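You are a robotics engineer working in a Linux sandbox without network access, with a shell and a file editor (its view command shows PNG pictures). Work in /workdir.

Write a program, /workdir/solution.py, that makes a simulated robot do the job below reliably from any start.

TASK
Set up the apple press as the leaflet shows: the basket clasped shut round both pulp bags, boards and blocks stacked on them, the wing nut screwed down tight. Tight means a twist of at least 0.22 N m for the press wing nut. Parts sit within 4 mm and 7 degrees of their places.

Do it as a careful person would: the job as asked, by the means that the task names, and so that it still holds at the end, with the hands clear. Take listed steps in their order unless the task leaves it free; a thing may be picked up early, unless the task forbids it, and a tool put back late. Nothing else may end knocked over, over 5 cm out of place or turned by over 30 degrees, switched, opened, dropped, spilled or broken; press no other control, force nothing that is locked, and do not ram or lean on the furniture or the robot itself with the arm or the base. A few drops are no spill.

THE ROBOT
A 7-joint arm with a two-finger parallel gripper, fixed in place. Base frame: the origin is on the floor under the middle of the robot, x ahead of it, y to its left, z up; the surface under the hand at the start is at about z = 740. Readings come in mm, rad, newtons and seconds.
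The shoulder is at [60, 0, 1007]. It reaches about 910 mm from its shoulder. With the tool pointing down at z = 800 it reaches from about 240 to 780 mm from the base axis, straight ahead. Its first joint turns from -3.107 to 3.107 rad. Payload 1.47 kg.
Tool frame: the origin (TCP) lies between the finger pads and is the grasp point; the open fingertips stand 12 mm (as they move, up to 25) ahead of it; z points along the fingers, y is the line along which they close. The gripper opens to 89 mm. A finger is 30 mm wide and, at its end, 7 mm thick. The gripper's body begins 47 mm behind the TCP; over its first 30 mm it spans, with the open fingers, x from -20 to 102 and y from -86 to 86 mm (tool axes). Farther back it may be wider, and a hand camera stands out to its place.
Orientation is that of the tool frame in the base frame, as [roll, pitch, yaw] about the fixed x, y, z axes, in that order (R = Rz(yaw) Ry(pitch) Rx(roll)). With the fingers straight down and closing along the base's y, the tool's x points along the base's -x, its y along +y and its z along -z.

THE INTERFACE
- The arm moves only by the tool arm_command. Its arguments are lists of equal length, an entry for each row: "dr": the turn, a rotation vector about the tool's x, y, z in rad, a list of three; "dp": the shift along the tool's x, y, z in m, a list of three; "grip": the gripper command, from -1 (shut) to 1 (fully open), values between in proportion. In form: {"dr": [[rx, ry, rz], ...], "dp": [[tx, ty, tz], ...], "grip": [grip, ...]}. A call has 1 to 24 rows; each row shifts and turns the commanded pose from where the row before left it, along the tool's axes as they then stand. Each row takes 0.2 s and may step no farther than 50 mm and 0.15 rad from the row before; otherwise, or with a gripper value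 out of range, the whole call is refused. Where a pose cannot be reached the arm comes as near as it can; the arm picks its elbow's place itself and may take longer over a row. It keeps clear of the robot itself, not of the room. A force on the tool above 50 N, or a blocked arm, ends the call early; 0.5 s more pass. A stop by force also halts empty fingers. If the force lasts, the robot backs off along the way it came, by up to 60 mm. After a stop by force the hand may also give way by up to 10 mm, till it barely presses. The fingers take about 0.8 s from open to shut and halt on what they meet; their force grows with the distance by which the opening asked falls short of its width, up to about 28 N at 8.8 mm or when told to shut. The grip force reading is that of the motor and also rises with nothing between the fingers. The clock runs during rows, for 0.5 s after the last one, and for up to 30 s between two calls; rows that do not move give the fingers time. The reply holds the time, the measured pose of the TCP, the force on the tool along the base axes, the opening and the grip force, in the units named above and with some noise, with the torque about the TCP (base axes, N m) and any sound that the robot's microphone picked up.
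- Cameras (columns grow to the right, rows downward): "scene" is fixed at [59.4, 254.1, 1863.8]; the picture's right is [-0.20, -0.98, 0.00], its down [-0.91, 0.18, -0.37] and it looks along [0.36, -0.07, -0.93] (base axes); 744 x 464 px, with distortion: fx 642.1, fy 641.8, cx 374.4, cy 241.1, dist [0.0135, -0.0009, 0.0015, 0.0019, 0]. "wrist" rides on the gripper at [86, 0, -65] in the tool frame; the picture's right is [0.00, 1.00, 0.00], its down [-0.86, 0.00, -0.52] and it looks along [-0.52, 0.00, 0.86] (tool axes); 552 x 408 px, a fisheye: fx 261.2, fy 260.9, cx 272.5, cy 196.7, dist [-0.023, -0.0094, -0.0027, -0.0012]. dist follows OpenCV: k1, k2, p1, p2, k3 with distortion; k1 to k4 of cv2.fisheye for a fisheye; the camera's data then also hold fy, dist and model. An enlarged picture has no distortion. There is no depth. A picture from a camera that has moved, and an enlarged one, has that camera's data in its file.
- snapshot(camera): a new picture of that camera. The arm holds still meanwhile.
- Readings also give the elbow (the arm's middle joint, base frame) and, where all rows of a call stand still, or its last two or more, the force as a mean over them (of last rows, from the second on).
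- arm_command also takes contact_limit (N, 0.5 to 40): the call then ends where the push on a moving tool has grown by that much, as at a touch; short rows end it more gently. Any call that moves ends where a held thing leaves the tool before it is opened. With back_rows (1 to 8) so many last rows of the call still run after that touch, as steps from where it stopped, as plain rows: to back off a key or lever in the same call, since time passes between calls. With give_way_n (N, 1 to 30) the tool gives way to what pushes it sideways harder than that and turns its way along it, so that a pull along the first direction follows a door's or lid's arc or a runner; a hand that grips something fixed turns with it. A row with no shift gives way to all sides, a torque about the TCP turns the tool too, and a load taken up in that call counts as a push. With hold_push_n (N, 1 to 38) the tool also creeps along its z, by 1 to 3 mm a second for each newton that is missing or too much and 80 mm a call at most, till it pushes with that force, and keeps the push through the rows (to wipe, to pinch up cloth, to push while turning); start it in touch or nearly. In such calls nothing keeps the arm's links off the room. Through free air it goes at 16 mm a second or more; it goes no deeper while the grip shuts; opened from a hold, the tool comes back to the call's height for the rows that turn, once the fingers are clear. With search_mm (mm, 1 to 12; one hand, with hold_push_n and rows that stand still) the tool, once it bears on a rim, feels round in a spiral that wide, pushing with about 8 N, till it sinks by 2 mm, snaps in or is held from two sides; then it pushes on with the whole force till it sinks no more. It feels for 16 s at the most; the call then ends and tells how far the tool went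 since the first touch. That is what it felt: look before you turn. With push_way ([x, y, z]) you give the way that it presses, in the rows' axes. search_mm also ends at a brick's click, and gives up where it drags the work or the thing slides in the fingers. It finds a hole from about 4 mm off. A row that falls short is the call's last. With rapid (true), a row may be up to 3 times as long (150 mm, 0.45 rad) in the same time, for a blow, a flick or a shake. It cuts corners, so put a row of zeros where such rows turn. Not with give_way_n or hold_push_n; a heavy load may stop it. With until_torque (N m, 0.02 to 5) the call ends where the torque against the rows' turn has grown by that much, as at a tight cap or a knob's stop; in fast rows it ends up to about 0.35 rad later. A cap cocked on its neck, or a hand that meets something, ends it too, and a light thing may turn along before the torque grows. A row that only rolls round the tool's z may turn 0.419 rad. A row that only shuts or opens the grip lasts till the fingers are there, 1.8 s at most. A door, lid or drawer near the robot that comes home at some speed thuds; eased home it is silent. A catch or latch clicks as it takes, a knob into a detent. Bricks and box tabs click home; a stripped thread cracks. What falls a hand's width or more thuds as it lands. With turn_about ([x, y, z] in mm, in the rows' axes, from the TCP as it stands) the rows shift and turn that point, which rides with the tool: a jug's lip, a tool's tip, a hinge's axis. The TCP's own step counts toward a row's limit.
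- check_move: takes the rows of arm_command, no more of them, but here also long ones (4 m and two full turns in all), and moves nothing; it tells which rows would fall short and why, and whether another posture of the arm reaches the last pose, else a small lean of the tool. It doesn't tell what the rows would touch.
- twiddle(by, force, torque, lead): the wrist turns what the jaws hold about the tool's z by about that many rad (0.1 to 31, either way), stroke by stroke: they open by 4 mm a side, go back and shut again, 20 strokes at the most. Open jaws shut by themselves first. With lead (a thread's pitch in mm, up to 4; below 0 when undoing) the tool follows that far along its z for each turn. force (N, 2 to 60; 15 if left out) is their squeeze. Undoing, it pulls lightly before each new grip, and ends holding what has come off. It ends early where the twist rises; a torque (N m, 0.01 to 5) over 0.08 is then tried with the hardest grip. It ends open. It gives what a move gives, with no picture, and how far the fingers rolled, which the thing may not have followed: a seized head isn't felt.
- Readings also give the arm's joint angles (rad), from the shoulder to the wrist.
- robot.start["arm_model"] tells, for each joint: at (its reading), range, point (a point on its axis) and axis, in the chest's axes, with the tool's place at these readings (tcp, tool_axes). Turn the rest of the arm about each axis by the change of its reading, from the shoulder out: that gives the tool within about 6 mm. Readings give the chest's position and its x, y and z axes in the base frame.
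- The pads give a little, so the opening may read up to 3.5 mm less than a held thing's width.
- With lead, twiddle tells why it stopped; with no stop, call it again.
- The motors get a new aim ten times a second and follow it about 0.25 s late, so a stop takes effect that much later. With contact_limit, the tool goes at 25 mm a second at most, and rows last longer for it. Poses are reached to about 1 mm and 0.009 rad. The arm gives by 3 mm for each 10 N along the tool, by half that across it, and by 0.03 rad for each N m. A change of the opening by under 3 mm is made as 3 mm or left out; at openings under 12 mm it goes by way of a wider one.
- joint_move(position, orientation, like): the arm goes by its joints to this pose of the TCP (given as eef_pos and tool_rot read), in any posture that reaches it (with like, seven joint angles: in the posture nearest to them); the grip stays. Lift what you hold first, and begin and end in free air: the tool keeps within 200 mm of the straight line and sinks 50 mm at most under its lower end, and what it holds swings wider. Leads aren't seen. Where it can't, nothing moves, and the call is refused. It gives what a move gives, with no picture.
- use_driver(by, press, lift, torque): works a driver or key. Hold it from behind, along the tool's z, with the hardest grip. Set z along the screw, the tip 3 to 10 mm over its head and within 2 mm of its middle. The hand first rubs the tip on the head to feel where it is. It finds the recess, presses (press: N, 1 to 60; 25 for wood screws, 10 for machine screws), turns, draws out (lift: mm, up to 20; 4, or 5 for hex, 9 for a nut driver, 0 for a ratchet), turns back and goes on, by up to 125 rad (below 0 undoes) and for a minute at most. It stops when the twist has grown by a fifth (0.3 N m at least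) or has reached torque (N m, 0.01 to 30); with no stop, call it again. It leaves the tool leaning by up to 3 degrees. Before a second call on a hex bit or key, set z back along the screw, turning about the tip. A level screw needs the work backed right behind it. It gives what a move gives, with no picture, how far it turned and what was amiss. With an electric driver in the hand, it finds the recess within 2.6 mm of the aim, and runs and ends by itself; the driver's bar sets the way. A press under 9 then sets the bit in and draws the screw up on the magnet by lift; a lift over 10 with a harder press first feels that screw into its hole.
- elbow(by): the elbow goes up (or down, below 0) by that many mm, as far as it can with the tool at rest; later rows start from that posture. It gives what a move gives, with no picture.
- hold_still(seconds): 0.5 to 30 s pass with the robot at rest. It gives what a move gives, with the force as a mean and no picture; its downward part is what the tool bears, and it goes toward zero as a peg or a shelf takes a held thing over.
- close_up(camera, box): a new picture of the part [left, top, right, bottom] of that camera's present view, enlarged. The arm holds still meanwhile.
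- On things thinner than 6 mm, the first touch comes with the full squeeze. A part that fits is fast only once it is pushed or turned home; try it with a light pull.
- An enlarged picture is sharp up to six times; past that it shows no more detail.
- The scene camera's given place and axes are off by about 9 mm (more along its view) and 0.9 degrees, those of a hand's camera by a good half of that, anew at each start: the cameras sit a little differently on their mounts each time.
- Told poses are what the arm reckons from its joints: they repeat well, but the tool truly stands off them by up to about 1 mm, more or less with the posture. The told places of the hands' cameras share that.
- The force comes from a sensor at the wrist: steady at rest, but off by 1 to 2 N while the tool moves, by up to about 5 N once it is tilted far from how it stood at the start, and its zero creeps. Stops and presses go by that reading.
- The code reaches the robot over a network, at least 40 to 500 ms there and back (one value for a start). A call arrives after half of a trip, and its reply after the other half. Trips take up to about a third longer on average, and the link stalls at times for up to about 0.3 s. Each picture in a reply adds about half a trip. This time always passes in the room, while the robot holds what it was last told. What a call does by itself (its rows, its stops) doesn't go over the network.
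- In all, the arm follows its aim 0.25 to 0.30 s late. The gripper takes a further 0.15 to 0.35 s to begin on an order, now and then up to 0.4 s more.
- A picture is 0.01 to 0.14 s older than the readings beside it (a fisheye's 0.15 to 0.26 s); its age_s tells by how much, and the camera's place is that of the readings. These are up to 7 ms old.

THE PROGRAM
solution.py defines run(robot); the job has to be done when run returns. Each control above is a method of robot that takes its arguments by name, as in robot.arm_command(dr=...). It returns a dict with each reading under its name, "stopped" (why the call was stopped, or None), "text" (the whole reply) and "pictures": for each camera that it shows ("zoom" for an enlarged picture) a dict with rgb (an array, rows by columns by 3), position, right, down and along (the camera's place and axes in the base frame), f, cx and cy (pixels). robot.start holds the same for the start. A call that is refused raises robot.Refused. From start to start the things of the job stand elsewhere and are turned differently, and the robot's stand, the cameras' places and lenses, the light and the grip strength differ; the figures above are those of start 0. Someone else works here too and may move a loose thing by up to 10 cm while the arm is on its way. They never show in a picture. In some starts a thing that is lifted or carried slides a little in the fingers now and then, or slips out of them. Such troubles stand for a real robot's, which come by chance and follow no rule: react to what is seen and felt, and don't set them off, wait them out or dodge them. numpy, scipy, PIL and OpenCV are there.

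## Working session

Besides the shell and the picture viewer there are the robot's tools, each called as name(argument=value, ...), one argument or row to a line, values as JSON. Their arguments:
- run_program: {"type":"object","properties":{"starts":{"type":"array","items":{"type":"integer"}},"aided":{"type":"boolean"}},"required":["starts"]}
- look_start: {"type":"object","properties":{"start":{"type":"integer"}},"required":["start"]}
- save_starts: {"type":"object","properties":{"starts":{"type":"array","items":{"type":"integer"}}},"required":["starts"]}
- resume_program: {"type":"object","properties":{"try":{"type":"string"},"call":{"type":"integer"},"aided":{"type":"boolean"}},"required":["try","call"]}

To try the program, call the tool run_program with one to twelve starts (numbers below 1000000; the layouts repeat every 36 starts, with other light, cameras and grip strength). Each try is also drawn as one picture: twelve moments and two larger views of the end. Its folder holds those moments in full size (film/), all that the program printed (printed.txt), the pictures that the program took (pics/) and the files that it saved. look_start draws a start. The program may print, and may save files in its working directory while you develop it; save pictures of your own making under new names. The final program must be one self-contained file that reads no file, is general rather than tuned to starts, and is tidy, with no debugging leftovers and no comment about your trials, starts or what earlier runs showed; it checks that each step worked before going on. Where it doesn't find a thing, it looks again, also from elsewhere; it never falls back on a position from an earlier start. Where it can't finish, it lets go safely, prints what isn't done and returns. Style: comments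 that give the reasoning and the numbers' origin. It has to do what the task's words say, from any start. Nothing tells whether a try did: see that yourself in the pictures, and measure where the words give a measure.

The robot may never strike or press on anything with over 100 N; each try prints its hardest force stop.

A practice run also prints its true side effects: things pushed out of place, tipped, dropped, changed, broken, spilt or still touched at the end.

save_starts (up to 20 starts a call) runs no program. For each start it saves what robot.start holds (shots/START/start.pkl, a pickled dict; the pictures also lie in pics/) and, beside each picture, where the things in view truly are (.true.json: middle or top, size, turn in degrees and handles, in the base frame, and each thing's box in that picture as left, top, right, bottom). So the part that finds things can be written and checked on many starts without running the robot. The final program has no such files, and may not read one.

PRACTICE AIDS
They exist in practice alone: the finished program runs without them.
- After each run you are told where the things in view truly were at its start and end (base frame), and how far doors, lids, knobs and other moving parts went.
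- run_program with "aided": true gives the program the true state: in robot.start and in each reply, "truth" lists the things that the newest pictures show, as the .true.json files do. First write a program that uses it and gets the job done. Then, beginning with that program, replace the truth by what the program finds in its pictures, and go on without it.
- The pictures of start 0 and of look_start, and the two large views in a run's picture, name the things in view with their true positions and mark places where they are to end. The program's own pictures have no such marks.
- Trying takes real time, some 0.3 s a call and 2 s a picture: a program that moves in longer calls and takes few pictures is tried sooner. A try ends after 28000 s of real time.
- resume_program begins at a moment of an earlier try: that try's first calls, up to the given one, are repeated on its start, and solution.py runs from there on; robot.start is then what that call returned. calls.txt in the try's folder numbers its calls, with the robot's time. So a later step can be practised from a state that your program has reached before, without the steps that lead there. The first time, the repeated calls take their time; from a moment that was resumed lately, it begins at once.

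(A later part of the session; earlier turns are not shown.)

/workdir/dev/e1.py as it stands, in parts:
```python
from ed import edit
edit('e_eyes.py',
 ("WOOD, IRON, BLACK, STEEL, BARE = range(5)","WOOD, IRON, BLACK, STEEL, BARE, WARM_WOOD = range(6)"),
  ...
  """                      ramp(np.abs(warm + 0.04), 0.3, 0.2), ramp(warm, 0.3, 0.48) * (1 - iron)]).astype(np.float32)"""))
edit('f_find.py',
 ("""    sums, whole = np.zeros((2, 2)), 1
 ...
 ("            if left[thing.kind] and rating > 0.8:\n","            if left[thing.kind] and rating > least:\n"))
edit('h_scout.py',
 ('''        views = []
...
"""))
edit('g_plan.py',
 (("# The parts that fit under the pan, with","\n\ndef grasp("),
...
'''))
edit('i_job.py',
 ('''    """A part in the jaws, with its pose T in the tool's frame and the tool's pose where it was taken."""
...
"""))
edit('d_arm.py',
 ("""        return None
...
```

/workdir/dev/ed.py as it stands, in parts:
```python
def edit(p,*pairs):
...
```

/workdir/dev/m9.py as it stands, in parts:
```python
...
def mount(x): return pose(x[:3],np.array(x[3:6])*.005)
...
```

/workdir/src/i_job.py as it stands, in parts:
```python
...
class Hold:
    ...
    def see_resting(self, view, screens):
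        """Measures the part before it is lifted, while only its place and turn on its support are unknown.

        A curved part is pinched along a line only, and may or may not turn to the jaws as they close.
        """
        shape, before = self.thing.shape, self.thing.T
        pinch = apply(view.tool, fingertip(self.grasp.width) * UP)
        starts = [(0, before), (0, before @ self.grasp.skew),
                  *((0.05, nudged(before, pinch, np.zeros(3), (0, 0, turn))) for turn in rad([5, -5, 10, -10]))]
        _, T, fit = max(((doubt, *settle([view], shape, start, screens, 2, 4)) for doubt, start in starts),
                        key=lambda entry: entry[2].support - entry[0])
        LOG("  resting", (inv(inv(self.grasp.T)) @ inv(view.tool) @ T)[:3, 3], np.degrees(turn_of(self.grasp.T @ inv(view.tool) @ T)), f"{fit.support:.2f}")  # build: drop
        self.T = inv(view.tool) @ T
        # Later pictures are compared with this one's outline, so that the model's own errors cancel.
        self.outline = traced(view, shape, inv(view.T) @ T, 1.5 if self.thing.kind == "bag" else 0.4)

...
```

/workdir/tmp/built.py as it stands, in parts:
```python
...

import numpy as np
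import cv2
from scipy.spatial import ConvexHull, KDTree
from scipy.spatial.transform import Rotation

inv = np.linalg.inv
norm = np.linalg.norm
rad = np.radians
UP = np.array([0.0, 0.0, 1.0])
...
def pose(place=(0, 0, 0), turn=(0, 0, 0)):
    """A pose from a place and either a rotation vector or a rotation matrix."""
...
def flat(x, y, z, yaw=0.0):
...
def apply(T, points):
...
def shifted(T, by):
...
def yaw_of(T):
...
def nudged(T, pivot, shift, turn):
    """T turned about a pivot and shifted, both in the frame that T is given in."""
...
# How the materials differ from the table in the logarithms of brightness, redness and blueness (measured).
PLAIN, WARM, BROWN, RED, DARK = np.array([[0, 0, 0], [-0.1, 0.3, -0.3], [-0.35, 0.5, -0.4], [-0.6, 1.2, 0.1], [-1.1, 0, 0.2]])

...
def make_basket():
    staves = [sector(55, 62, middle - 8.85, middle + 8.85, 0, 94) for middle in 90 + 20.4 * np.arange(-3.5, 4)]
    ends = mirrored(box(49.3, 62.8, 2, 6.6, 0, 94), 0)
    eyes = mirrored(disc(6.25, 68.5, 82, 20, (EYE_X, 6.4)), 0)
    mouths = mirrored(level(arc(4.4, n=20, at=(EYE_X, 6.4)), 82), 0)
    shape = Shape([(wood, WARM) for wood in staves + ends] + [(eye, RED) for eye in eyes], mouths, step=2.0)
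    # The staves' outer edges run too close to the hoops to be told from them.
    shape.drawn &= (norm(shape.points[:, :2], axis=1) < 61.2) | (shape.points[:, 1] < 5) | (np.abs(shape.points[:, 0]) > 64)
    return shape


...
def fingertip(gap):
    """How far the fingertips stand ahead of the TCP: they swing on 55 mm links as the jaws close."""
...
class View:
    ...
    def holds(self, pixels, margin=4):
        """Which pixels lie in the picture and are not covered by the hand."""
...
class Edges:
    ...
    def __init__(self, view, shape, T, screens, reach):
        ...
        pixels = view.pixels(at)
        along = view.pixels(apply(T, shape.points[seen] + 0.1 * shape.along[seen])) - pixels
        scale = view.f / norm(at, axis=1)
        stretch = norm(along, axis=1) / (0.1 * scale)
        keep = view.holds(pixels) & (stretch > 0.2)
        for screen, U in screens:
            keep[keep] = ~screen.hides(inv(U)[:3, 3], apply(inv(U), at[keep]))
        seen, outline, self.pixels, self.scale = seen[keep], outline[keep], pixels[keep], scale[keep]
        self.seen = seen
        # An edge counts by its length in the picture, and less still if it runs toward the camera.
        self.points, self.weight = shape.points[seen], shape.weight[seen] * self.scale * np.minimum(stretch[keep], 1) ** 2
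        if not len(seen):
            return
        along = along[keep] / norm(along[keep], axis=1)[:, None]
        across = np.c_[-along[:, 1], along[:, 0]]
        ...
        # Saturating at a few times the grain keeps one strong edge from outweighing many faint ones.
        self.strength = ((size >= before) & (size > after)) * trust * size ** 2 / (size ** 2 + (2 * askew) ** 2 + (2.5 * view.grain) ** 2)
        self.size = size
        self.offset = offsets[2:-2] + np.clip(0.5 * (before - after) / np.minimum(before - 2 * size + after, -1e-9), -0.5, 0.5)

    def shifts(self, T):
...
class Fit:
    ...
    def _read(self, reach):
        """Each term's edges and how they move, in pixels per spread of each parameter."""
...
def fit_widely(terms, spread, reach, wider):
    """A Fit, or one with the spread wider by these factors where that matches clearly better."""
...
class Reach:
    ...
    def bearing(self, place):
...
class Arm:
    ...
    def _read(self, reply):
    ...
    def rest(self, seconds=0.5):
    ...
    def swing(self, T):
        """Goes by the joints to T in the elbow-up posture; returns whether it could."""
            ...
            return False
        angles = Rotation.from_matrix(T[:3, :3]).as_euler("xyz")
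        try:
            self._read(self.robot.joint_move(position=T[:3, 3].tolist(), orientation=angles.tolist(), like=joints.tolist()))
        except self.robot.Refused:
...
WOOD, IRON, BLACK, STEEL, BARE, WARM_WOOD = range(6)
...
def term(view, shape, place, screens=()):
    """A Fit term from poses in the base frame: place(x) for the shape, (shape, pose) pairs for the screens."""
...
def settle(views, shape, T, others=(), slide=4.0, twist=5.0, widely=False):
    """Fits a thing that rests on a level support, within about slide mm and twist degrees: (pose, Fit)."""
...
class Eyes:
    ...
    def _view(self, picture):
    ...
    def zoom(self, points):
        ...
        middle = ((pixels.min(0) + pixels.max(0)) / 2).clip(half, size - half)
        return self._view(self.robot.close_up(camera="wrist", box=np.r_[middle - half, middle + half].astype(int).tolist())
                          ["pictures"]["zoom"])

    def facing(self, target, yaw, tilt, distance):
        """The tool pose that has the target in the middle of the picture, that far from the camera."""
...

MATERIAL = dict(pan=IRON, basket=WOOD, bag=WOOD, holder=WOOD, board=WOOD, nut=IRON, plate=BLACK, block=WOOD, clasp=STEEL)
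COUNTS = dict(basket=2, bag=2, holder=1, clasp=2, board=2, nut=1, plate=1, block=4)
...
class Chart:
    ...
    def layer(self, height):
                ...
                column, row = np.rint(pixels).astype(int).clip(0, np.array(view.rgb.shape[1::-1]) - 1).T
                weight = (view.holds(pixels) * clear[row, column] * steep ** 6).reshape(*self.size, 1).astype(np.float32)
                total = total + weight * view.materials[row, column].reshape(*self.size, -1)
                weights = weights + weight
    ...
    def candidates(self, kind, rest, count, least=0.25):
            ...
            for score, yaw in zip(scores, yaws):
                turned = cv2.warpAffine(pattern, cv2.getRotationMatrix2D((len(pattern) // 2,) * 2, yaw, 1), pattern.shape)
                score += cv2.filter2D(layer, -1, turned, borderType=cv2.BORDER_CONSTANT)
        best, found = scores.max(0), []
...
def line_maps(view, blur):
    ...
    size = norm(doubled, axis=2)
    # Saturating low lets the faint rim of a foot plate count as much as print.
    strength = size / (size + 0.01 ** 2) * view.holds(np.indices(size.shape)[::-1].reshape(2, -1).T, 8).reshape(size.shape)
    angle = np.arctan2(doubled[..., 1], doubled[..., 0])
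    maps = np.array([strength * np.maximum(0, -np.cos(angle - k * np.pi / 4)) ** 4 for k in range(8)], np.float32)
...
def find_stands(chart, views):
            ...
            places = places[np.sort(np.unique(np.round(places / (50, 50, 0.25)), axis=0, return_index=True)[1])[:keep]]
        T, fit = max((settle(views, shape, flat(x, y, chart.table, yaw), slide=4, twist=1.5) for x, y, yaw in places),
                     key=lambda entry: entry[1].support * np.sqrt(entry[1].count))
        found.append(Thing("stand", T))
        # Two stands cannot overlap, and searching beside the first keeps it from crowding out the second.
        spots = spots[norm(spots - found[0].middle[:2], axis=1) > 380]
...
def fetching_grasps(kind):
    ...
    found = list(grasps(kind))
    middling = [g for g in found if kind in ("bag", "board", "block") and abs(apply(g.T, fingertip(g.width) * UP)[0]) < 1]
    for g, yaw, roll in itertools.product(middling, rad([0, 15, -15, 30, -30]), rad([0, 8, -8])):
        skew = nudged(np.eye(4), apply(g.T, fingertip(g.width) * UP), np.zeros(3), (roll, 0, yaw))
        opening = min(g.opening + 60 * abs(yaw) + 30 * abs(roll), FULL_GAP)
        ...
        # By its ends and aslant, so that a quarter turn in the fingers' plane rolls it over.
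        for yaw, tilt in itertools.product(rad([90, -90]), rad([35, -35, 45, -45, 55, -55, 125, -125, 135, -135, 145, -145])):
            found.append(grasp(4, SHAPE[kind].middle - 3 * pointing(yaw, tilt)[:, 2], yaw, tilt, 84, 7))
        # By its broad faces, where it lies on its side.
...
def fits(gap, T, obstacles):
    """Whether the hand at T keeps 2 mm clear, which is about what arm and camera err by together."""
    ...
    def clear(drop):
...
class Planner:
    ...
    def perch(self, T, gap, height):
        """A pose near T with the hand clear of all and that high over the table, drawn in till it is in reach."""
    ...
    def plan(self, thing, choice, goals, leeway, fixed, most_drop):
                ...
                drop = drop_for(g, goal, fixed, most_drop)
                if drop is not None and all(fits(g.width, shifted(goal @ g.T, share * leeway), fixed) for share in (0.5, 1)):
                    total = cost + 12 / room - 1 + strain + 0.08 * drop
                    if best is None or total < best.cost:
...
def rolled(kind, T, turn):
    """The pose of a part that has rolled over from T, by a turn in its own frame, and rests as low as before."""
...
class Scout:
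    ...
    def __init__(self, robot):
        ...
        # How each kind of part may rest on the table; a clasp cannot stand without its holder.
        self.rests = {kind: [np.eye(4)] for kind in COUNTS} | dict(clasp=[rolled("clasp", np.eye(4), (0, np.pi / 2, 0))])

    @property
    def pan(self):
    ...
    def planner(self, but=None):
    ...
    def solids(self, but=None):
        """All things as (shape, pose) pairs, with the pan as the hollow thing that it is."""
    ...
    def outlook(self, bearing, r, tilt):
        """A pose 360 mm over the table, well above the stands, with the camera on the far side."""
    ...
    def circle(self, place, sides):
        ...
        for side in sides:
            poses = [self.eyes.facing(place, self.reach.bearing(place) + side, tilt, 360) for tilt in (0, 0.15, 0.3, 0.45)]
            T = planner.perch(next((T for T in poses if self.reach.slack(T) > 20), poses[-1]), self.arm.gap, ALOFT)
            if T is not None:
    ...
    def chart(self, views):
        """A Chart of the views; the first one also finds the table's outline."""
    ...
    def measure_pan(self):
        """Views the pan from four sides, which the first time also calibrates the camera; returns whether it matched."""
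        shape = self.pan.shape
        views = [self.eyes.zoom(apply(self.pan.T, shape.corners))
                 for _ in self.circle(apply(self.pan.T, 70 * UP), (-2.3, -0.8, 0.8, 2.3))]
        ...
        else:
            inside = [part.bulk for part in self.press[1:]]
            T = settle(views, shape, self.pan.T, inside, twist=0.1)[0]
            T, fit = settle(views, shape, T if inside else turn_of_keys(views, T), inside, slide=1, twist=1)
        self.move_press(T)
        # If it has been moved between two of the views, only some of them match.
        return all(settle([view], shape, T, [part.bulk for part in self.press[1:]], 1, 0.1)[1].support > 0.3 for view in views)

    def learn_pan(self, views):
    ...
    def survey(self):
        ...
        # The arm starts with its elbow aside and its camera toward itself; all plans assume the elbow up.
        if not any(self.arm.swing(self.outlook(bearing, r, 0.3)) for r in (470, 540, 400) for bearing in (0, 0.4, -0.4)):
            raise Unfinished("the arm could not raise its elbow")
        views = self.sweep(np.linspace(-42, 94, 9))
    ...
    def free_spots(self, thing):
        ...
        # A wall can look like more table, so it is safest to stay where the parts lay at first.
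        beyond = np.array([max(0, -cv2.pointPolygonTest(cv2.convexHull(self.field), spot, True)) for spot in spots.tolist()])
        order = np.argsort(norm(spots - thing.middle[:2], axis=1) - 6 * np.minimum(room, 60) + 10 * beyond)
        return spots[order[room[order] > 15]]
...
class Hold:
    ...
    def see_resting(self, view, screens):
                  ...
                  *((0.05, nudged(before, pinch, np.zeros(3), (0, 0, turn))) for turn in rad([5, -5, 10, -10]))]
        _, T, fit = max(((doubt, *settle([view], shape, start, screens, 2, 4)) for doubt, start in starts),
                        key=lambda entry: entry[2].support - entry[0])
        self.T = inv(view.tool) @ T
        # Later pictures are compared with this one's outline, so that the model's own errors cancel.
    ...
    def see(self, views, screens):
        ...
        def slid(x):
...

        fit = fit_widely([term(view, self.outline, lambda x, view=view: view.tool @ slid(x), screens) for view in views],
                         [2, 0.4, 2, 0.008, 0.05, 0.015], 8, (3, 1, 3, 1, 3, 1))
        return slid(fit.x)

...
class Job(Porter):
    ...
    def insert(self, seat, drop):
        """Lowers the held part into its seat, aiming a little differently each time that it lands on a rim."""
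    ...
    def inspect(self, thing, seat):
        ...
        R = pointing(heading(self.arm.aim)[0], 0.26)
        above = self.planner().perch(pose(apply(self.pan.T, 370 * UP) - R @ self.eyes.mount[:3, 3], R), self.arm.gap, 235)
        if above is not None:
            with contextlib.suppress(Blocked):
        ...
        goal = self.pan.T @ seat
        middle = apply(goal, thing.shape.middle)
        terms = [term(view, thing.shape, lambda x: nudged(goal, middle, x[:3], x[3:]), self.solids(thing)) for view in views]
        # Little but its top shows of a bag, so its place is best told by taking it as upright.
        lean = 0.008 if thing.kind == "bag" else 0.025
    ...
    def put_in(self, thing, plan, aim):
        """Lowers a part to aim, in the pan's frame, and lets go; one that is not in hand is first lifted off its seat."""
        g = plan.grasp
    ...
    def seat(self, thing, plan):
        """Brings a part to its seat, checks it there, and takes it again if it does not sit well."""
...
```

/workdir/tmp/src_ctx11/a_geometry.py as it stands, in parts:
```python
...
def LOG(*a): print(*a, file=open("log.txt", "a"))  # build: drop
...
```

```bash
cd /workdir && python - <<'EOF'
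import sys; sys.path.insert(0,'dev')
from ed import edit
edit('a_geometry.py',
("PLAIN, WARM, BROWN, RED, DARK = np.array([[0, 0, 0], [-0.1, 0.3, -0.3], [-0.35, 0.5, -0.4], [-0.6, 1.2, 0.1], [-1.1, 0, 0.2]])",
"PLAIN, WARM, BROWN = np.array([[0, 0, 0], [-0.1, 0.3, -0.3], [-0.35, 0.5, -0.4]])\nRED, DARK = np.array([[-0.6, 1.2, 0.1], [-1.1, 0, 0.2]])"),
("import numpy as np\nimport cv2\n","import cv2\nimport numpy as np\n"))
edit('b_parts.py',
("    shape.drawn &= (norm(shape.points[:, :2], axis=1) < 61.2) | (shape.points[:, 1] < 5) | (np.abs(shape.points[:, 0]) > 64)\n",
"    x, y = shape.points[:, :2].T\n    shape.drawn &= (np.hypot(x, y) < 61.2) | (y < 5) | (np.abs(x) > 64)\n"))
edit('c_vision.py',
("""        self.seen = seen
        # An edge counts by its length in the picture, and less still if it runs toward the camera.
        self.points, self.weight = shape.points[seen], shape.weight[seen] * self.scale * np.minimum(stretch[keep], 1) ** 2
""","""        self.seen, self.points = seen, shape.points[seen]
        # An edge counts by its length in the picture, and less still if it runs toward the camera.
        self.weight = shape.weight[seen] * self.scale * np.minimum(stretch[keep], 1) ** 2
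"""),
("""        self.strength = ((size >= before) & (size > after)) * trust * size ** 2 / (size ** 2 + (2 * askew) ** 2 + (2.5 * view.grain) ** 2)
        self.size = size
        self.offset = offsets[2:-2] + np.clip(0.5 * (before - after) / np.minimum(before - 2 * size + after, -1e-9), -0.5, 0.5)
""","""        clear = size ** 2 / (size ** 2 + (2 * askew) ** 2 + (2.5 * view.grain) ** 2)
        self.size, self.strength = size, ((size >= before) & (size > after)) * trust * clear
        # A parabola through three samples places each peak to a fraction of a pixel.
        bend = np.minimum(before - 2 * size + after, -1e-9)
        self.offset = offsets[2:-2] + np.clip(0.5 * (before - after) / bend, -0.5, 0.5)
"""))
edit('d_arm.py',
("""        angles = Rotation.from_matrix(T[:3, :3]).as_euler("xyz")
""","""        angles = Rotation.from_matrix(T[:3, :3]).as_euler("xyz").tolist()
"""),("orientation=angles.tolist()","orientation=angles"))
edit('e_eyes.py',
("""        return self._view(self.robot.close_up(camera="wrist", box=np.r_[middle - half, middle + half].astype(int).tolist())
                          ["pictures"]["zoom"])
""","""        reply = self.robot.close_up(camera="wrist", box=np.r_[middle - half, middle + half].astype(int).tolist())
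        return self._view(reply["pictures"]["zoom"])
"""))
edit('f_find.py',
("MATERIAL = dict(pan=IRON, basket=WOOD, bag=WOOD, holder=WOOD, board=WOOD, nut=IRON, plate=BLACK, block=WOOD, clasp=STEEL)",
"MATERIAL = dict(pan=IRON, nut=IRON, plate=BLACK, clasp=STEEL,\n                basket=WOOD, bag=WOOD, holder=WOOD, board=WOOD, block=WOOD)"),
("""                weight = (view.holds(pixels) * clear[row, column] * steep ** 6).reshape(*self.size, 1).astype(np.float32)
""","""                weight = np.float32(view.holds(pixels) * clear[row, column] * steep ** 6).reshape(*self.size, 1)
"""),
("""                turned = cv2.warpAffine(pattern, cv2.getRotationMatrix2D((len(pattern) // 2,) * 2, yaw, 1), pattern.shape)
""","""                turn = cv2.getRotationMatrix2D((len(pattern) // 2,) * 2, yaw, 1)
                turned = cv2.warpAffine(pattern, turn, pattern.shape)
"""),
("""    # Saturating low lets the faint rim of a foot plate count as much as print.
    strength = size / (size + 0.01 ** 2) * view.holds(np.indices(size.shape)[::-1].reshape(2, -1).T, 8).reshape(size.shape)
""","""    shown = view.holds(np.indices(size.shape)[::-1].reshape(2, -1).T, 8).reshape(size.shape)
    # Saturating low lets the faint rim of a foot plate count as much as print.
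    strength = shown * size / (size + 0.01 ** 2)
"""))
edit('g_plan.py',
("""    middling = [g for g in found if kind in ("bag", "board", "block") and abs(apply(g.T, fingertip(g.width) * UP)[0]) < 1]
""","""    middling = [g for g in found
                if kind in ("bag", "board", "block") and abs(apply(g.T, fingertip(g.width) * UP)[0]) < 1]
"""),
("""        for yaw, tilt in itertools.product(rad([90, -90]), rad([35, -35, 45, -45, 55, -55, 125, -125, 135, -135, 145, -145])):
""","""        slants = rad([35, 45, 55, 125, 135, 145])
        for yaw, tilt in itertools.product(rad([90, -90]), np.r_[slants, -slants]):
"""),
("""                if drop is not None and all(fits(g.width, shifted(goal @ g.T, share * leeway), fixed) for share in (0.5, 1)):
""","""                hovers = (shifted(goal @ g.T, share * leeway) for share in (0.5, 1))
                if drop is not None and all(fits(g.width, T, fixed) for T in hovers):
"""))
edit('h_scout.py',
("""        self.rests = {kind: [np.eye(4)] for kind in COUNTS} | dict(clasp=[rolled("clasp", np.eye(4), (0, np.pi / 2, 0))])
""","""        self.rests = {kind: [np.eye(4)] for kind in COUNTS}
        self.rests["clasp"] = [rolled("clasp", np.eye(4), (0, np.pi / 2, 0))]
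"""),
("""            poses = [self.eyes.facing(place, self.reach.bearing(place) + side, tilt, 360) for tilt in (0, 0.15, 0.3, 0.45)]
""","""            yaw = self.reach.bearing(place) + side
            poses = [self.eyes.facing(place, yaw, tilt, 360) for tilt in (0, 0.15, 0.3, 0.45)]
"""),
('''        """Views the pan from four sides, which the first time also calibrates the camera; returns whether it matched."""
        shape = self.pan.shape
''','''        """Views the pan from four sides, which at first also calibrates the camera; returns whether it matched."""
        shape = self.pan.shape
'''),
("""        return all(settle([view], shape, T, [part.bulk for part in self.press[1:]], 1, 0.1)[1].support > 0.3 for view in views)
""","""        inside = [part.bulk for part in self.press[1:]]
        return all(settle([view], shape, T, inside, 1, 0.1)[1].support > 0.3 for view in views)
"""),
("""        if not any(self.arm.swing(self.outlook(bearing, r, 0.3)) for r in (470, 540, 400) for bearing in (0, 0.4, -0.4)):
""","""        outlooks = [self.outlook(bearing, r, 0.3) for r in (470, 540, 400) for bearing in (0, 0.4, -0.4)]
        if not any(self.arm.swing(T) for T in outlooks):
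"""),
("""        beyond = np.array([max(0, -cv2.pointPolygonTest(cv2.convexHull(self.field), spot, True)) for spot in spots.tolist()])
""","""        field = cv2.convexHull(self.field)
        beyond = np.array([max(0, -cv2.pointPolygonTest(field, spot, True)) for spot in spots.tolist()])
"""))
edit('i_job.py',
("""        fit = fit_widely([term(view, self.outline, lambda x, view=view: view.tool @ slid(x), screens) for view in views],
                         [2, 0.4, 2, 0.008, 0.05, 0.015], 8, (3, 1, 3, 1, 3, 1))
""","""        terms = [term(view, self.outline, lambda x, view=view: view.tool @ slid(x), screens) for view in views]
        fit = fit_widely(terms, [2, 0.4, 2, 0.008, 0.05, 0.015], 8, (3, 1, 3, 1, 3, 1))
"""),
("""        above = self.planner().perch(pose(apply(self.pan.T, 370 * UP) - R @ self.eyes.mount[:3, 3], R), self.arm.gap, 235)
""","""        overhead = pose(apply(self.pan.T, 370 * UP) - R @ self.eyes.mount[:3, 3], R)
        above = self.planner().perch(overhead, self.arm.gap, 235)
"""),
("""        middle = apply(goal, thing.shape.middle)
        terms = [term(view, thing.shape, lambda x: nudged(goal, middle, x[:3], x[3:]), self.solids(thing)) for view in views]
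""","""        middle, screens = apply(goal, thing.shape.middle), self.solids(thing)
        terms = [term(view, thing.shape, lambda x: nudged(goal, middle, x[:3], x[3:]), screens) for view in views]
"""),
('''"""Lowers a part to aim, in the pan's frame, and lets go; one that is not in hand is first lifted off its seat."""''',
'''"""Lowers a part to aim, in the pan's frame, and lets go; one not in hand is first lifted off its seat."""'''))
EOF
python dev/build.py tmp/built.py; awk 'length>120{print FILENAME":"FNR": "length": "$0}' tmp/built.py; grep -n "\.error\b\|\.rest(\|def rest\|\.why\|\.number\|BROWN\|self\.tone\b" tmp/built.py; cat dev/wrapper.py
```

```text
2260 lines, longest 120
107:PLAIN, WARM, BROWN = np.array([[0, 0, 0], [-0.1, 0.3, -0.3], [-0.35, 0.5, -0.4]])
142:        self.side1, self.side2, self.tone = lines[line, 6:9], lines[line, 9:12], lines[line, 12:15]
296:    board=Shape([(prism(half_moon(53.2, 7.7), 0, 13), BROWN)]),
489:        self.error = self.spread.copy()
549:        self.error = np.sqrt(np.diag(inv(normal))) * self.spread
681:    def rest(self, seconds=0.5):
import sys,traceback,os; sys.path[:0]=['/workdir/src','/workdir/dev']
import i_job, probe
def run(robot):
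    try:
        r=open('/workdir/dev/resume.txt').read().split()
        if r:
            job=probe.restore(probe.Spy(robot),r[0],int(r[1])); i_job.Job.survey=lambda s:None; i_job.Job.__init__=lambda s,robot:s.__dict__.update(job.__dict__)
        i_job.run(probe.Spy(robot))
    except Exception as e: i_job.LOG(traceback.format_exc()); print('FAILED',repr(e))
```

```bash
cd /workdir && ls runs/041_start56 | head; ls runs/041_start56/pics | head -5; ls runs/041_start56/pics | wc -l; head -c 1500 runs/041_start56/calls.txt; echo; cat runs/041_start56/pics/$(ls runs/041_start56/pics | grep json | sed -n 5p); df -h /workdir | tail -1; du -sh runs
```

```text
calls.txt
film
film.png
pics
printed.txt
solution.py
000_scene.json
000_scene.png
000_wrist.json
000_wrist.png
002_zoom.json
314
1 2.1 s arm_command
2 2.3 s close_up
3 4.3 s arm_command
4 4.4 s close_up
5 6.5 s arm_command
6 6.6 s close_up
7 12.9 s joint_move
8 19.0 s arm_command
9 19.2 s snapshot
10 24.3 s arm_command
11 24.5 s snapshot
12 29.9 s arm_command
13 30.1 s snapshot
14 35.2 s arm_command
15 35.4 s snapshot
16 40.4 s arm_command
17 40.6 s snapshot
18 45.7 s arm_command
19 45.8 s snapshot
20 50.9 s arm_command
21 51.0 s snapshot
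22 56.1 s arm_command
23 56.3 s snapshot
24 61.4 s arm_command
25 61.5 s snapshot
26 73.6 s arm_command
27 76.1 s arm_command
28 76.2 s close_up
29 81.2 s arm_command
30 81.4 s close_up
31 86.7 s arm_command
32 86.8 s close_up
33 91.8 s arm_command
34 92.0 s close_up
35 97.1 s arm_command
36 103.1 s arm_command
37 104.4 s arm_command
38 107.8 s arm_command
39 109.3 s arm_command
40 111.6 s arm_command
41 143.9 s arm_command
42 148.7 s arm_command
43 148.9 s snapshot
44 152.7 s arm_command
45 152.8 s close_up
46 154.6 s arm_command
47 157.1 s arm_command
48 159.0 s arm_command
49 159.2 s close_up
50 162.1 s arm_command
51 165.4 s arm_command
52 165.5 s close_up
53 169.2 s arm_command
54 169.3 s close_up
55 172.7 s arm_command
56 172.8 s close_up
57 174.6 s arm_command
58 179.4 s arm_command
59 181.1 s arm_command
60 182.8 s arm_command
61 182.9 s close_up
62 186.5 s arm_command
63 186.7 s close_up
64 193.2 s arm_command
65 196.9 s joint_move
66 199.8 s arm_command
67 206.4 s arm_command
68 207.3 s arm_command
69 207.5 s snapshot
70 211.2 s arm_command
71 211.4 s close_
{"position": [79.4, 384.3, 1132.3], "right": [0.0005, 1.0, 0.0014], "down": [0.8567, -0.0012, 0.5159], "along": [0.5159, 0.0009, -0.8567], "f": 215.7, "cx": 279.0, "cy": 190.5, "age_s": 0.165}/dev/vda        252G   14G   68G  17% /
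12G	runs
```

```bash
cd /workdir && cat > dev/unused.py <<'EOF'
import ast,sys,collections,re
src=open(sys.argv[1]).read(); tree=ast.parse(src)
loads=collections.Counter(); 
for n in ast.walk(tree):
    if isinstance(n,ast.Name) and isinstance(n.ctx,ast.Load): loads[n.id]+=1
    if isinstance(n,ast.Attribute) and isinstance(n.ctx,ast.Load): loads['.'+n.attr]+=1
for n in tree.body:
    if isinstance(n,(ast.FunctionDef,ast.ClassDef)) and not loads[n.name]: print('top',n.name)
    if isinstance(n,ast.Assign):
        for t in ast.walk(n.targets[0]):
            if isinstance(t,ast.Name) and not loads[t.id]: print('const',t.id)
    if isinstance(n,ast.ClassDef):
        for m in n.body:
            if isinstance(m,ast.FunctionDef) and not m.name.startswith('__') and not loads['.'+m.name]: print('method',n.name,m.name)
for n in ast.walk(tree):
    if isinstance(n,ast.Attribute) and isinstance(n.ctx,ast.Store) and not loads['.'+n.attr]: print('attr',n.attr,n.lineno)
    if isinstance(n,ast.FunctionDef):
        L={x.id for x in ast.walk(n) if isinstance(x,ast.Name) and isinstance(x.ctx,ast.Load)}
        for x in ast.walk(n):
            if isinstance(x,ast.Name) and isinstance(x.ctx,ast.Store) and x.id not in L and x.id!='_': print('local',n.name,x.id,x.lineno)
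        for a in n.args.args:
            if a.arg not in L and a.arg!='self': print('arg',n.name,a.arg)
EOF
python dev/unused.py tmp/built.py; grep -n "error" dev/*.py | grep "\.error" | head -3
```

```text
method Arm rest
local find_stands fit 1081
local leave_out clear 920
local leave_out clear 919
local candidates score 951
local candidates score 954
local see_resting fit 1673
attr error 489
attr error 549
dev/m24.py:20:        N=base@pose(fit.x[:3],fit.x[3:6]); print(run,fing,N[:3,3],turn_of(N)*200,'z,f%',fit.x[6:]*100,'+-',fit.error[6:]*100,np.array(sup)*100)
```

```bash
cd /workdir && python - <<'EOF'
import sys; sys.path.insert(0,'dev')
from ed import edit
edit('c_vision.py',("        self.error = self.spread.copy()\n",""),("        self.error = np.sqrt(np.diag(inv(normal))) * self.spread\n",""))
edit('d_arm.py',("""    def rest(self, seconds=0.5):
        self._read(self.robot.hold_still(seconds=seconds))

""",""))
edit('f_find.py',("""        T, fit = max((settle(views, shape, flat(x, y, chart.table, yaw), slide=4, twist=1.5) for x, y, yaw in places),
                     key=lambda entry: entry[1].support * np.sqrt(entry[1].count))
        LOG("  stand", T[:3, 3], f"{np.degrees(yaw_of(T)):.0f} {fit.support:.2f} {fit.count:.0f}")  # build: drop
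""","""        T, _ = max((settle(views, shape, flat(x, y, chart.table, yaw), slide=4, twist=1.5) for x, y, yaw in places),
                   key=lambda entry: entry[1].support * np.sqrt(entry[1].count))
        LOG("  stand", T[:3, 3], f"{np.degrees(yaw_of(T)):.0f} {_.support:.2f} {_.count:.0f}")  # build: drop
"""))
edit('i_job.py',("""        _, T, fit = max(((doubt, *settle([view], shape, start, screens, 2, 4)) for doubt, start in starts),
                        key=lambda entry: entry[2].support - entry[0])
""","""        _, T, _ = max(((doubt, *settle([view], shape, start, screens, 2, 4)) for doubt, start in starts),
                      key=lambda entry: entry[2].support - entry[0])
"""),('f"{fit.support:.2f}")  # build: drop\n        self.T = inv(view.tool)','f"{_.support:.2f}")  # build: drop\n        self.T = inv(view.tool)'))
EOF
python dev/build.py tmp/built.py; cmp solution.py dev/wrapper.py; cat dev/resume.txt; cd dev && OMP_NUM_THREADS=1 timeout 500 python t32.py 045_start42 2>&1 | tail -5
```

```text
2255 lines, longest 120
045_start42 pan [(array([1., 2.]), array([0.8, 0.4]))] 15 15 missing [('holder', array([700., 124.])), ('clasp', array([724., 119.])), ('clasp', array([675., 129.]))] new [('holder', array([711., 122.])), ('clasp', array([736., 116.])), ('clasp', array([687., 127.]))] min rate 1.1 70s
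```

run_program(
  starts=[72,76,77,79,80,81,85,86,88,89,91,92],
  aided=true,
)

```text
start 72: the simulator could not run this start; take another

start 76: the simulator could not run this start; take another

start 77: the simulator could not run this start; take another

start 79: the simulator could not run this start; take another

start 80: the simulator could not run this start; take another

start 81: the simulator could not run this start; take another

start 85: the simulator could not run this start; take another

start 86: the simulator could not run this start; take another

start 88: the simulator could not run this start; take another

start 89: the simulator could not run this start; take another

start 91: the simulator could not run this start; take another

start 92: the simulator could not run this start; take another
```

```bash
cd /workdir; ls -lt runs | head -5; df -h /workdir /tmp | cat; free -m; ps aux --sort=-%cpu | head -5
```

```text
total 472
drwxr-xr-x 4 agent agent 4096 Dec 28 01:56 047_start72
drwxr-xr-x 4 agent agent 4096 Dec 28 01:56 047_start81
drwxr-xr-x 4 agent agent 4096 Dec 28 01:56 047_start80
drwxr-xr-x 4 agent agent 4096 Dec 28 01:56 047_start76
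Filesystem      Size  Used Avail Use% Mounted on
/dev/vda        252G   14G   68G  17% /
/dev/vda        252G   14G   68G  17% /
               total        used        free      shared  buff/cache   available
Mem:            3984         375        3491          13         348        3609
Swap:              0           0           0
USER       PID %CPU %MEM    VSZ   RSS TTY      STAT START   TIME COMMAND
agent    16060  100  0.1   7112  4216 ?        R    02:14   0:00 ps aux --sort=-%cpu
root         1  0.5  0.3  69492 14716 ?        S<Ll Dec27   4:34 /process_api --firecracker-init --addr 0.0.0.0:2024 --max-ws-buffer-size 32768 --block-local-connections --log-vsock-port 5002 --control-vsock-port 5001 --listen-vsock-port 2024 --tcp-readiness-only --auth-required
root     10930  0.3  0.0      0     0 ?        I    02:12   0:00 [kdamond.0]
```

run_program(
  starts=[93],
  aided=true,
)

```text
start 93: the program ran to its end; ended at 1435 s after 546 calls; force stops 0; side effects: none; picture: runs/048_start93/film.png
truly, at the start (base frame, mm): press pan middle [460.0, 390.0, 847.0], turned -45.0 degrees; basket half middle [373.0, 198.0, 787.0], turned -86.0 degrees; steel clasp middle [769.0, 163.0, 769.0], turned -51.0 degrees; apple pulp bag middle [230.0, 701.0, 784.0], turned -29.0 degrees; half-moon board middle [239.0, 344.0, 747.0], turned -125.0 degrees; basket half middle [355.0, 598.0, 787.0], turned 146.0 degrees; steel clasp middle [801.0, 124.0, 769.0], turned -51.0 degrees; apple pulp bag middle [87.0, 509.0, 784.0], turned -3.0 degrees; half-moon board middle [-10.0, 671.0, 747.0], turned -143.0 degrees; press block middle [274.0, 462.0, 750.0], turned -12.0 degrees; press block middle [613.0, 264.0, 750.0], turned 45.0 degrees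; press block middle [578.0, 313.0, 750.0], turned -118.0 degrees; press block middle [671.0, 229.0, 750.0], turned -177.0 degrees; thrust plate middle [537.0, 114.0, 748.0], turned 145.0 degrees; press wing nut middle [625.0, -1.0, 752.0], turned 5.0 degrees; leaflet middle [480.0, 711.0, 873.0], turned -45.0 degrees
truly, at the end (base frame, mm): press pan middle [460.0, 390.0, 847.0], turned -45.0 degrees; basket half middle [490.0, 418.0, 829.0], turned -45.0 degrees; steel clasp middle [517.0, 345.0, 863.0], turned 133.0 degrees; apple pulp bag middle [488.0, 419.0, 826.0], turned -44.0 degrees; half-moon board middle [489.0, 417.0, 877.0], turned -45.0 degrees; basket half middle [443.0, 374.0, 829.0], turned 135.0 degrees; steel clasp middle [415.0, 446.0, 863.0], turned -46.0 degrees; half-moon board middle [443.0, 374.0, 877.0], turned 135.0 degrees; press block middle [483.0, 410.0, 914.0], turned -44.0 degrees; press block middle [451.0, 410.0, 894.0], turned 45.0 degrees; press block middle [481.0, 381.0, 894.0], turned -136.0 degrees; press block middle [451.0, 381.0, 914.0], turned -44.0 degrees; thrust plate middle [467.0, 395.0, 932.0], turned 98.0 degrees; press wing nut middle [467.0, 396.0, 952.0], turned 99.0 degrees
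FINAL half(1,1,0,0d) clasp(0,-1,0,-2d) bag(-1,1,0,1d) board(1,0,0,0d) half(1,1,0,0d) clasp(-1,1,0,-1d) bag(-2,0,0,-3d) board(1,2,0,0d) block(2,0,0,1d) block(0,1,0,0d) block(0,-1,0,-1d) block(0,1,0,1d) plate(1,-1,0,0d) nut(1,0,0,0d)
```

```bash
cd /workdir; for d in runs/047_*; do echo $d; ls -la --time-style=full-iso $d | head -14; tail -n 2 $d/log.txt | cut -c1-200; done 2>&1 | head -80
```

```text
runs/047_start72
total 15572
drwxr-xr-x   4 agent agent     4096 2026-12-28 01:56:14.998788911 +0000 .
drwxr-xr-x 121 agent agent     4096 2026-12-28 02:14:55.162827517 +0000 ..
drwxr-xr-x   2 agent agent     4096 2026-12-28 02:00:30.766797726 +0000 .link
-rw-r--r--   1 agent agent     3122 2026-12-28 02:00:29.458797681 +0000 log.txt
drwxr-xr-x   2 agent agent     4096 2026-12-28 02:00:30.693329017 +0000 pics
-rw-r--r--   1 agent agent 15916339 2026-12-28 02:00:31.346797746 +0000 pics.pks
-rw-r--r--   1 agent agent        0 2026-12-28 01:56:08.031104878 +0000 printed.txt
-rw-r--r--   1 agent agent      470 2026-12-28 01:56:06.695751860 +0000 solution.py
    140.8 [ 276.7  274.6 1099.9] F [-0.2 -0.2 -0.2] T [ 3. -2.  0.] gap 88.8 q3,7 [ 0.5 -0.5]  
    146.2 [ 479.9  288.9 1099.3] F [-0.1 -0.1 -0.1] T [ 2. -3.  2.] gap 88.8 q3,7 [ 0.7 -0.5]  
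runs/047_start76
total 12920
drwxr-xr-x   4 agent agent     4096 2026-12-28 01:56:03.550788516 +0000 .
drwxr-xr-x 121 agent agent     4096 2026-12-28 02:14:55.162827517 +0000 ..
drwxr-xr-x   2 agent agent     4096 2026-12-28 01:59:27.990795562 +0000 .link
-rw-r--r--   1 agent agent     2783 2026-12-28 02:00:02.214796742 +0000 log.txt
drwxr-xr-x   2 agent agent     4096 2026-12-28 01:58:59.342764069 +0000 pics
-rw-r--r--   1 agent agent 13202154 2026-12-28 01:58:59.566794583 +0000 pics.pks
-rw-r--r--   1 agent agent        0 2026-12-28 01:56:01.893324311 +0000 printed.txt
-rw-r--r--   1 agent agent      470 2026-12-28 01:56:00.628143528 +0000 solution.py
pan [-4.   0.6  8.1] [0.  1.9 2.1] f -0.10 [545.9   7.  739.7] 2.1 0.56
pan [-4.1  0.7  8.1] [0.  2.  1.7] f -0.10 [545.9   7.  739.7] 86.5 0.66
runs/047_start77
total 12920
drwxr-xr-x   4 agent agent     4096 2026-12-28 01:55:55.410788236 +0000 .
drwxr-xr-x 121 agent agent     4096 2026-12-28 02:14:55.162827517 +0000 ..
drwxr-xr-x   2 agent agent     4096 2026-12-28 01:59:20.442795302 +0000 .link
-rw-r--r--   1 agent agent     2824 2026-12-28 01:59:52.678796413 +0000 log.txt
drwxr-xr-x   2 agent agent     4096 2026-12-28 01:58:53.251184486 +0000 pics
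-rw-r--r--   1 agent agent 13202406 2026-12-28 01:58:53.482794373 +0000 pics.pks
-rw-r--r--   1 agent agent        0 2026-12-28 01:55:49.566788034 +0000 printed.txt
-rw-r--r--   1 agent agent      470 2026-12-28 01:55:48.349764006 +0000 solution.py
pan [0.1 3.9 8.2] [ 0.5 -2.2 -1.3] f -0.21 [416.4 421.6 739.4] -4.4 0.66
pan [0.  3.8 8. ] [ 0.5 -2.2 -1.5] f -0.16 [416.4 421.6 739.4] 45.3 0.70
runs/047_start79
total 12920
drwxr-xr-x   4 agent agent     4096 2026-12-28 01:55:42.042787775 +0000 .
drwxr-xr-x 121 agent agent     4096 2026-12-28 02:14:55.162827517 +0000 ..
drwxr-xr-x   2 agent agent     4096 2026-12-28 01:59:04.442794751 +0000 .link
-rw-r--r--   1 agent agent     2791 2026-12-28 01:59:37.606795894 +0000 log.txt
drwxr-xr-x   2 agent agent     4096 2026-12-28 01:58:34.325394253 +0000 pics
-rw-r--r--   1 agent agent 13202401 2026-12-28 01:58:34.654793724 +0000 pics.pks
-rw-r--r--   1 agent agent        0 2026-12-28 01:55:39.838787699 +0000 printed.txt
-rw-r--r--   1 agent agent      470 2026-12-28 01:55:38.649687938 +0000 solution.py
pan [ -0.2  -3.7 -14.7] [2.7 1.9 1.2] f -0.64 [560.6 -49.9 739.9] -1.9 0.54
pan [ -0.2  -4.  -15.5] [2.5 1.9 1.2] f -0.40 [560.6 -49.9 739.9] -89.9 0.63
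runs/047_start80
total 12924
drwxr-xr-x   4 agent agent     4096 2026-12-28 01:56:08.194788676 +0000 .
drwxr-xr-x 121 agent agent     4096 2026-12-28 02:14:55.162827517 +0000 ..
drwxr-xr-x   2 agent agent     4096 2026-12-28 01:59:39.998795976 +0000 .link
-rw-r--r--   1 agent agent     2838 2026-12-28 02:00:14.474797164 +0000 log.txt
drwxr-xr-x   2 agent agent     4096 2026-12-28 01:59:10.010794943 +0000 pics
-rw-r--r--   1 agent agent 13202532 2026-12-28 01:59:10.410794956 +0000 pics.pks
-rw-r--r--   1 agent agent        0 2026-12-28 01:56:03.378788510 +0000 printed.txt
-rw-r--r--   1 agent agent      470 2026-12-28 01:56:02.110612964 +0000 solution.py
pan [-2.4  5.2  3. ] [ 2.8  0.2 -0.1] f -0.09 [559.8  99.4 739.3] -0.7 0.57
pan [-2.5  5.2  2.9] [ 2.8  0.2 -0.1] f -0.07 [559.8  99.4 739.3] -89.9 0.65
runs/047_start81
total 12920
drwxr-xr-x   4 agent agent     4096 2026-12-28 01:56:14.226788884 +0000 .
drwxr-xr-x 121 agent agent     4096 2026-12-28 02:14:55.162827517 +0000 ..
drwxr-xr-x   2 agent agent     4096 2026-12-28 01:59:44.766796140 +0000 .link
-rw-r--r--   1 agent agent     2800 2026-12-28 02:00:18.938797318 +0000 log.txt
drwxr-xr-x   2 agent agent     4096 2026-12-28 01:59:09.580923368 +0000 pics
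-rw-r--r--   1 agent agent 13202537 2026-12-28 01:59:09.938794940 +0000 pics.pks
-rw-r--r--   1 agent agent        0 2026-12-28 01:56:07.598788656 +0000 printed.txt
-rw-r--r--   1 agent agent      470 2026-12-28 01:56:06.286523893 +0000 solution.py
pan [3.2 4.8 1.5] [ 1.6 -0.4  0.3] f -0.44 [540.7 125.6 739.5] -1.9 0.54
pan [3.1 4.5 0.9] [ 1.4 -0.3  0.1] f -0.28 [540.7 125.6 739.5] -88.5 0.62
runs/047_start85
total 12920
drwxr-xr-x   4 agent agent     4096 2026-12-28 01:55:41.366787752 +0000 .
drwxr-xr-x 121 agent agent     4096 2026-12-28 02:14:55.162827517 +0000 ..
drwxr-xr-x   2 agent agent     4096 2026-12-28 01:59:01.922794664 +0000 .link
-rw-r--r--   1 agent agent     2805 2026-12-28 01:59:33.130795739 +0000 log.txt
drwxr-xr-x   2 agent agent     4096 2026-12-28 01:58:32.260695843 +0000 pics
-rw-r--r--   1 agent agent 13201618 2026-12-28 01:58:32.462793649 +0000 pics.pks
```

```bash
cd /workdir && dmesg 2>/dev/null | tail -5; for d in runs/047_*; do echo $d $(stat -c %y $d/log.txt | cut -c12-19) $(tail -n 1 $d/log.txt | cut -c1-50); done; cat dev/t32.py dev/dv.py
```

```text
runs/047_start72 02:00:29 146.2 [ 479.9 288.9 1099.3] F [-0.1 -0.1 -0.1
runs/047_start76 02:00:02 pan [-4.1 0.7 8.1] [0. 2. 1.7] f -0.10 [545.9
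runs/047_start77 01:59:52 pan [0. 3.8 8. ] [ 0.5 -2.2 -1.5] f -0.16 [416.4
runs/047_start79 01:59:37 pan [ -0.2 -4. -15.5] [2.5 1.9 1.2] f -0.40 [560
runs/047_start80 02:00:14 pan [-2.5 5.2 2.9] [ 2.8 0.2 -0.1] f -0.07 [559
runs/047_start81 02:00:18 pan [3.1 4.5 0.9] [ 1.4 -0.3 0.1] f -0.28 [540.7
runs/047_start85 01:59:33 pan [-2.8 1.2 -8.3] [ 1.8 -0.1 0.8] f -0.25 [543
runs/047_start86 02:13:35 stand [ 871.3 -208.8 739.7] 90 0.39 586
runs/047_start88 01:59:32 pan [-0.2 -0.6 -2.3] [ 1.6 -1.1 0.7] f -0.18 [558
runs/047_start89 02:00:00 pan [-1. 1.4 -2.1] [ 1.8 -0.2 -0.5] f -0.36 [554
runs/047_start91 02:00:03 pan [1. 0.1 9.4] [ 1.9 1.5 -0. ] f -0.37 [544.8
runs/047_start92 02:00:00 167.9 [ 482.2 -284.5 1099. ] F [-0.2 -0.2 0.3
"""t32.py RUN.. : redo pan search and gather on the survey sweep"""
from dv import *
import i_job,probe,ov,glob,re
from i_job import *
quiet()
for run in sys.argv[1:]:
    P=stream(run); F=ov.fits(run)
    ck=min(int(re.findall(r'ck(\d+)',f)[0]) for f in glob.glob(f'/workdir/runs/{run}/ck*.pkl'))
    job=probe.restore(None,run,ck); first=min(F)
    fish=[n for n in range(1,first) if P[n].get('model')=='fisheye']
    # last run of >=8 consecutive fisheye pictures
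    groups=[list(g) for _,g in itertools.groupby(enumerate(fish),lambda e:e[1]-e[0])]
    ns=[n for _,n in [g for g in groups if len(g)>=8][-1]]
    views=[ov.view_of(run,n,P,F)[0] for n in ns]
    old=job.loose; job.loose=[]
    t=time.time(); pans=pick_out(job.chart(views),[("pan",1,[np.eye(4)])],[])
    job.gather(views)
    miss=[(a.kind,a.middle[:2].round()) for a in old if not any(b.kind==a.kind and norm(a.middle-b.middle)<6 for b in job.loose)]
    new=[(a.kind,a.middle[:2].round()) for a in job.loose if not any(b.kind==a.kind and norm(a.middle-b.middle)<6 for b in old)]
    print(run,'pan',[((p.T-job.pan.T)[:2,3].round(),np.round(p.why,2)) for p in pans],len(old),len(job.loose),'missing',miss,'new',new,'min rate',min(round(a.why[0]+.7*a.why[1],2) for a in job.loose if a.kind!='clasp'),f'{time.time()-t:.0f}s',flush=True)
import sys; sys.path[:0]=['/workdir/src','/workdir/dev','/workdir']
import pickle, numpy as np, cv2, time
np.set_printoptions(suppress=True,linewidth=200,precision=2)
from f_find import *
from mont import mont
def load(run):
    out=[]
    for p in pickle.load(open(f'/workdir/runs/{run}/pics.pkl','rb')):
        v=View(p); v.pic=p; v.tag=p['tag']; out.append(v)
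    return out
def bright(rgb,g=.65): return np.clip((rgb/255.)**g*280,0,255).astype(np.uint8)
def draw(view,shape,T,screens=(),up=1,img=None,col=None):
    if img is None: img=cv2.resize(bright(view.rgb),None,fx=up,fy=up,interpolation=cv2.INTER_CUBIC)
    e=Edges(view,shape,T,screens,1.5)
    if len(e.points):
        ok=(e.strength*np.exp(-0.5*(e.offset/np.maximum(.5*e.scale,1)[:,None])**2)).max(1)>.3
        for (u,v),o in zip((e.pixels+.5)*up-.5,ok):
            cv2.circle(img,(int(round(u*4)),int(round(v*4))),3,col or ((0,255,0) if o else (0,120,255)),-1,cv2.LINE_AA,2)
    return img
def shapefit(terms,build,par,free,widths=(1.5,1,.7,.5,.4)):
    """terms: (view, shapename, posefn(par), extra) ; build(name,par,extra)->Shape ; free: names. shape params start with 's'"""
    from scipy.spatial import cKDTree
    par=dict(par)
    for width in widths:
        cache={}; Js=[];rs=[];ws=[]
        for v,name,pf,extra in terms:
            key=(name,extra)
            if key not in cache:
                m=build(name,par,extra); D={}
                for k in free:
                    if k.startswith('s'+name+'_'):
                        m2=build(name,{**par,k:par[k]+.01},extra)
                        F=lambda m:np.c_[m.points,10*np.abs(m.along),10*m.owner]
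                        j=cKDTree(F(m2)).query(F(m))[1]; d=m2.points[j]-m.points; d-=(d*m2.along[j]).sum(1)[:,None]*m2.along[j]; d[norm(d,axis=1)>.06]=0; D[k]=d
                cache[key]=m,D,cKDTree(m.points)
            m,D,tree=cache[key]; T=pf(par); e=Edges(v,m,T,(),3*width)
            if not len(e.points): continue
            i=tree.query(e.points)[1]; off,q=e.nearest(width); J=np.zeros((len(off),len(free)))
            for c,k in enumerate(free):
                if k in D: J[:,c]=((v.pixels(apply(T,e.points+D[k][i]))-e.pixels)*e.across).sum(1)*100
                elif k[0]!='s':
                    T2=pf({**par,k:par[k]+.01})
                    if not np.array_equal(T2,T): J[:,c]=e.shifts(T2)*100
            Js.append(J/e.scale[:,None]); rs.append(off/e.scale); ws.append(e.weight*q)
        J,r,w=map(np.concatenate,(Js,rs,ws)); d=np.zeros(len(free))
        for it in range(6):
            rr=r-J@d; W=w/(1+(rr/width)**2)**2; d=np.linalg.solve(J.T@(J*W[:,None])+.5*np.eye(len(d)),J.T@(W*r))
        for c,k in enumerate(free): par[k]+=d[c]
    print('median miss',np.median(np.abs(rr[w>.3])).round(3))
    return par
def pr(par,pre): print({k.split('_')[-1]:round(float(v),2) for k,v in par.items() if k.startswith(pre)})
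def survey_of(s):
    par=pickle.load(open('/workdir/tmp/par.pkl','rb')); x=np.array([par[f'c{s}_{i}'] for i in range(6)])+[0,0,1.4,0,0,0]
    V=load(f'008_start{s}')
    for v in V: v.T=v.told@pose(x[:3],x[3:]*.005)
    return V,pickle.load(open(f'/workdir/runs/008_start{s}/truth.pkl','rb'))
import a_geometry,e_eyes,f_find
e_eyes.KEEP=lambda *a:None
def stream(run):
    out=[]
    with open(f'/workdir/runs/{run}/pics.pks','rb') as f:
        while True:
            try: out.append(pickle.load(f))
            except EOFError: return out
class Fake:
    """replays pictures in order"""
    def __init__(s,run):
        s.pics=stream(run); s.k=1; st=int(run.split('start')[1]); s.start=pickle.load(open(f'/workdir/shots/{st%36}/start.pkl','rb')); s.start['pictures']['wrist']=s.pics[0]
        s.reach=Reach(s.start); s.T=pose(s.start['eef_pos'],Rotation.from_euler('xyz',s.start['tool_rot']).as_matrix()); s.gap=88.7; s.T=s.pics[0].get('arm',s.T); s.mount=inv(s.T)@View(s.pics[0]).told
    def jaws(s,g): s.gap=s.pics[s.k]['gap']; return s.gap
    def snapshot(s,**k): s.gap=s.pics[s.k]['gap']; s.k+=1; p=s.pics[s.k-1]; s.T=p.get('arm',View(p).told@inv(s.mount)); return {'pictures':{'wrist':p,'zoom':p}}
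    close_up=snapshot
def eyes_of(run):
    f=Fake(run); e=Eyes(f,f); e.calibrate_on_fingers(); return e
def quiet(keep=None):
    for m in sys.modules.values():
        if getattr(m,'__file__',None) and '/workdir/src' in m.__file__: m.LOG=keep or (lambda *a:None)
```

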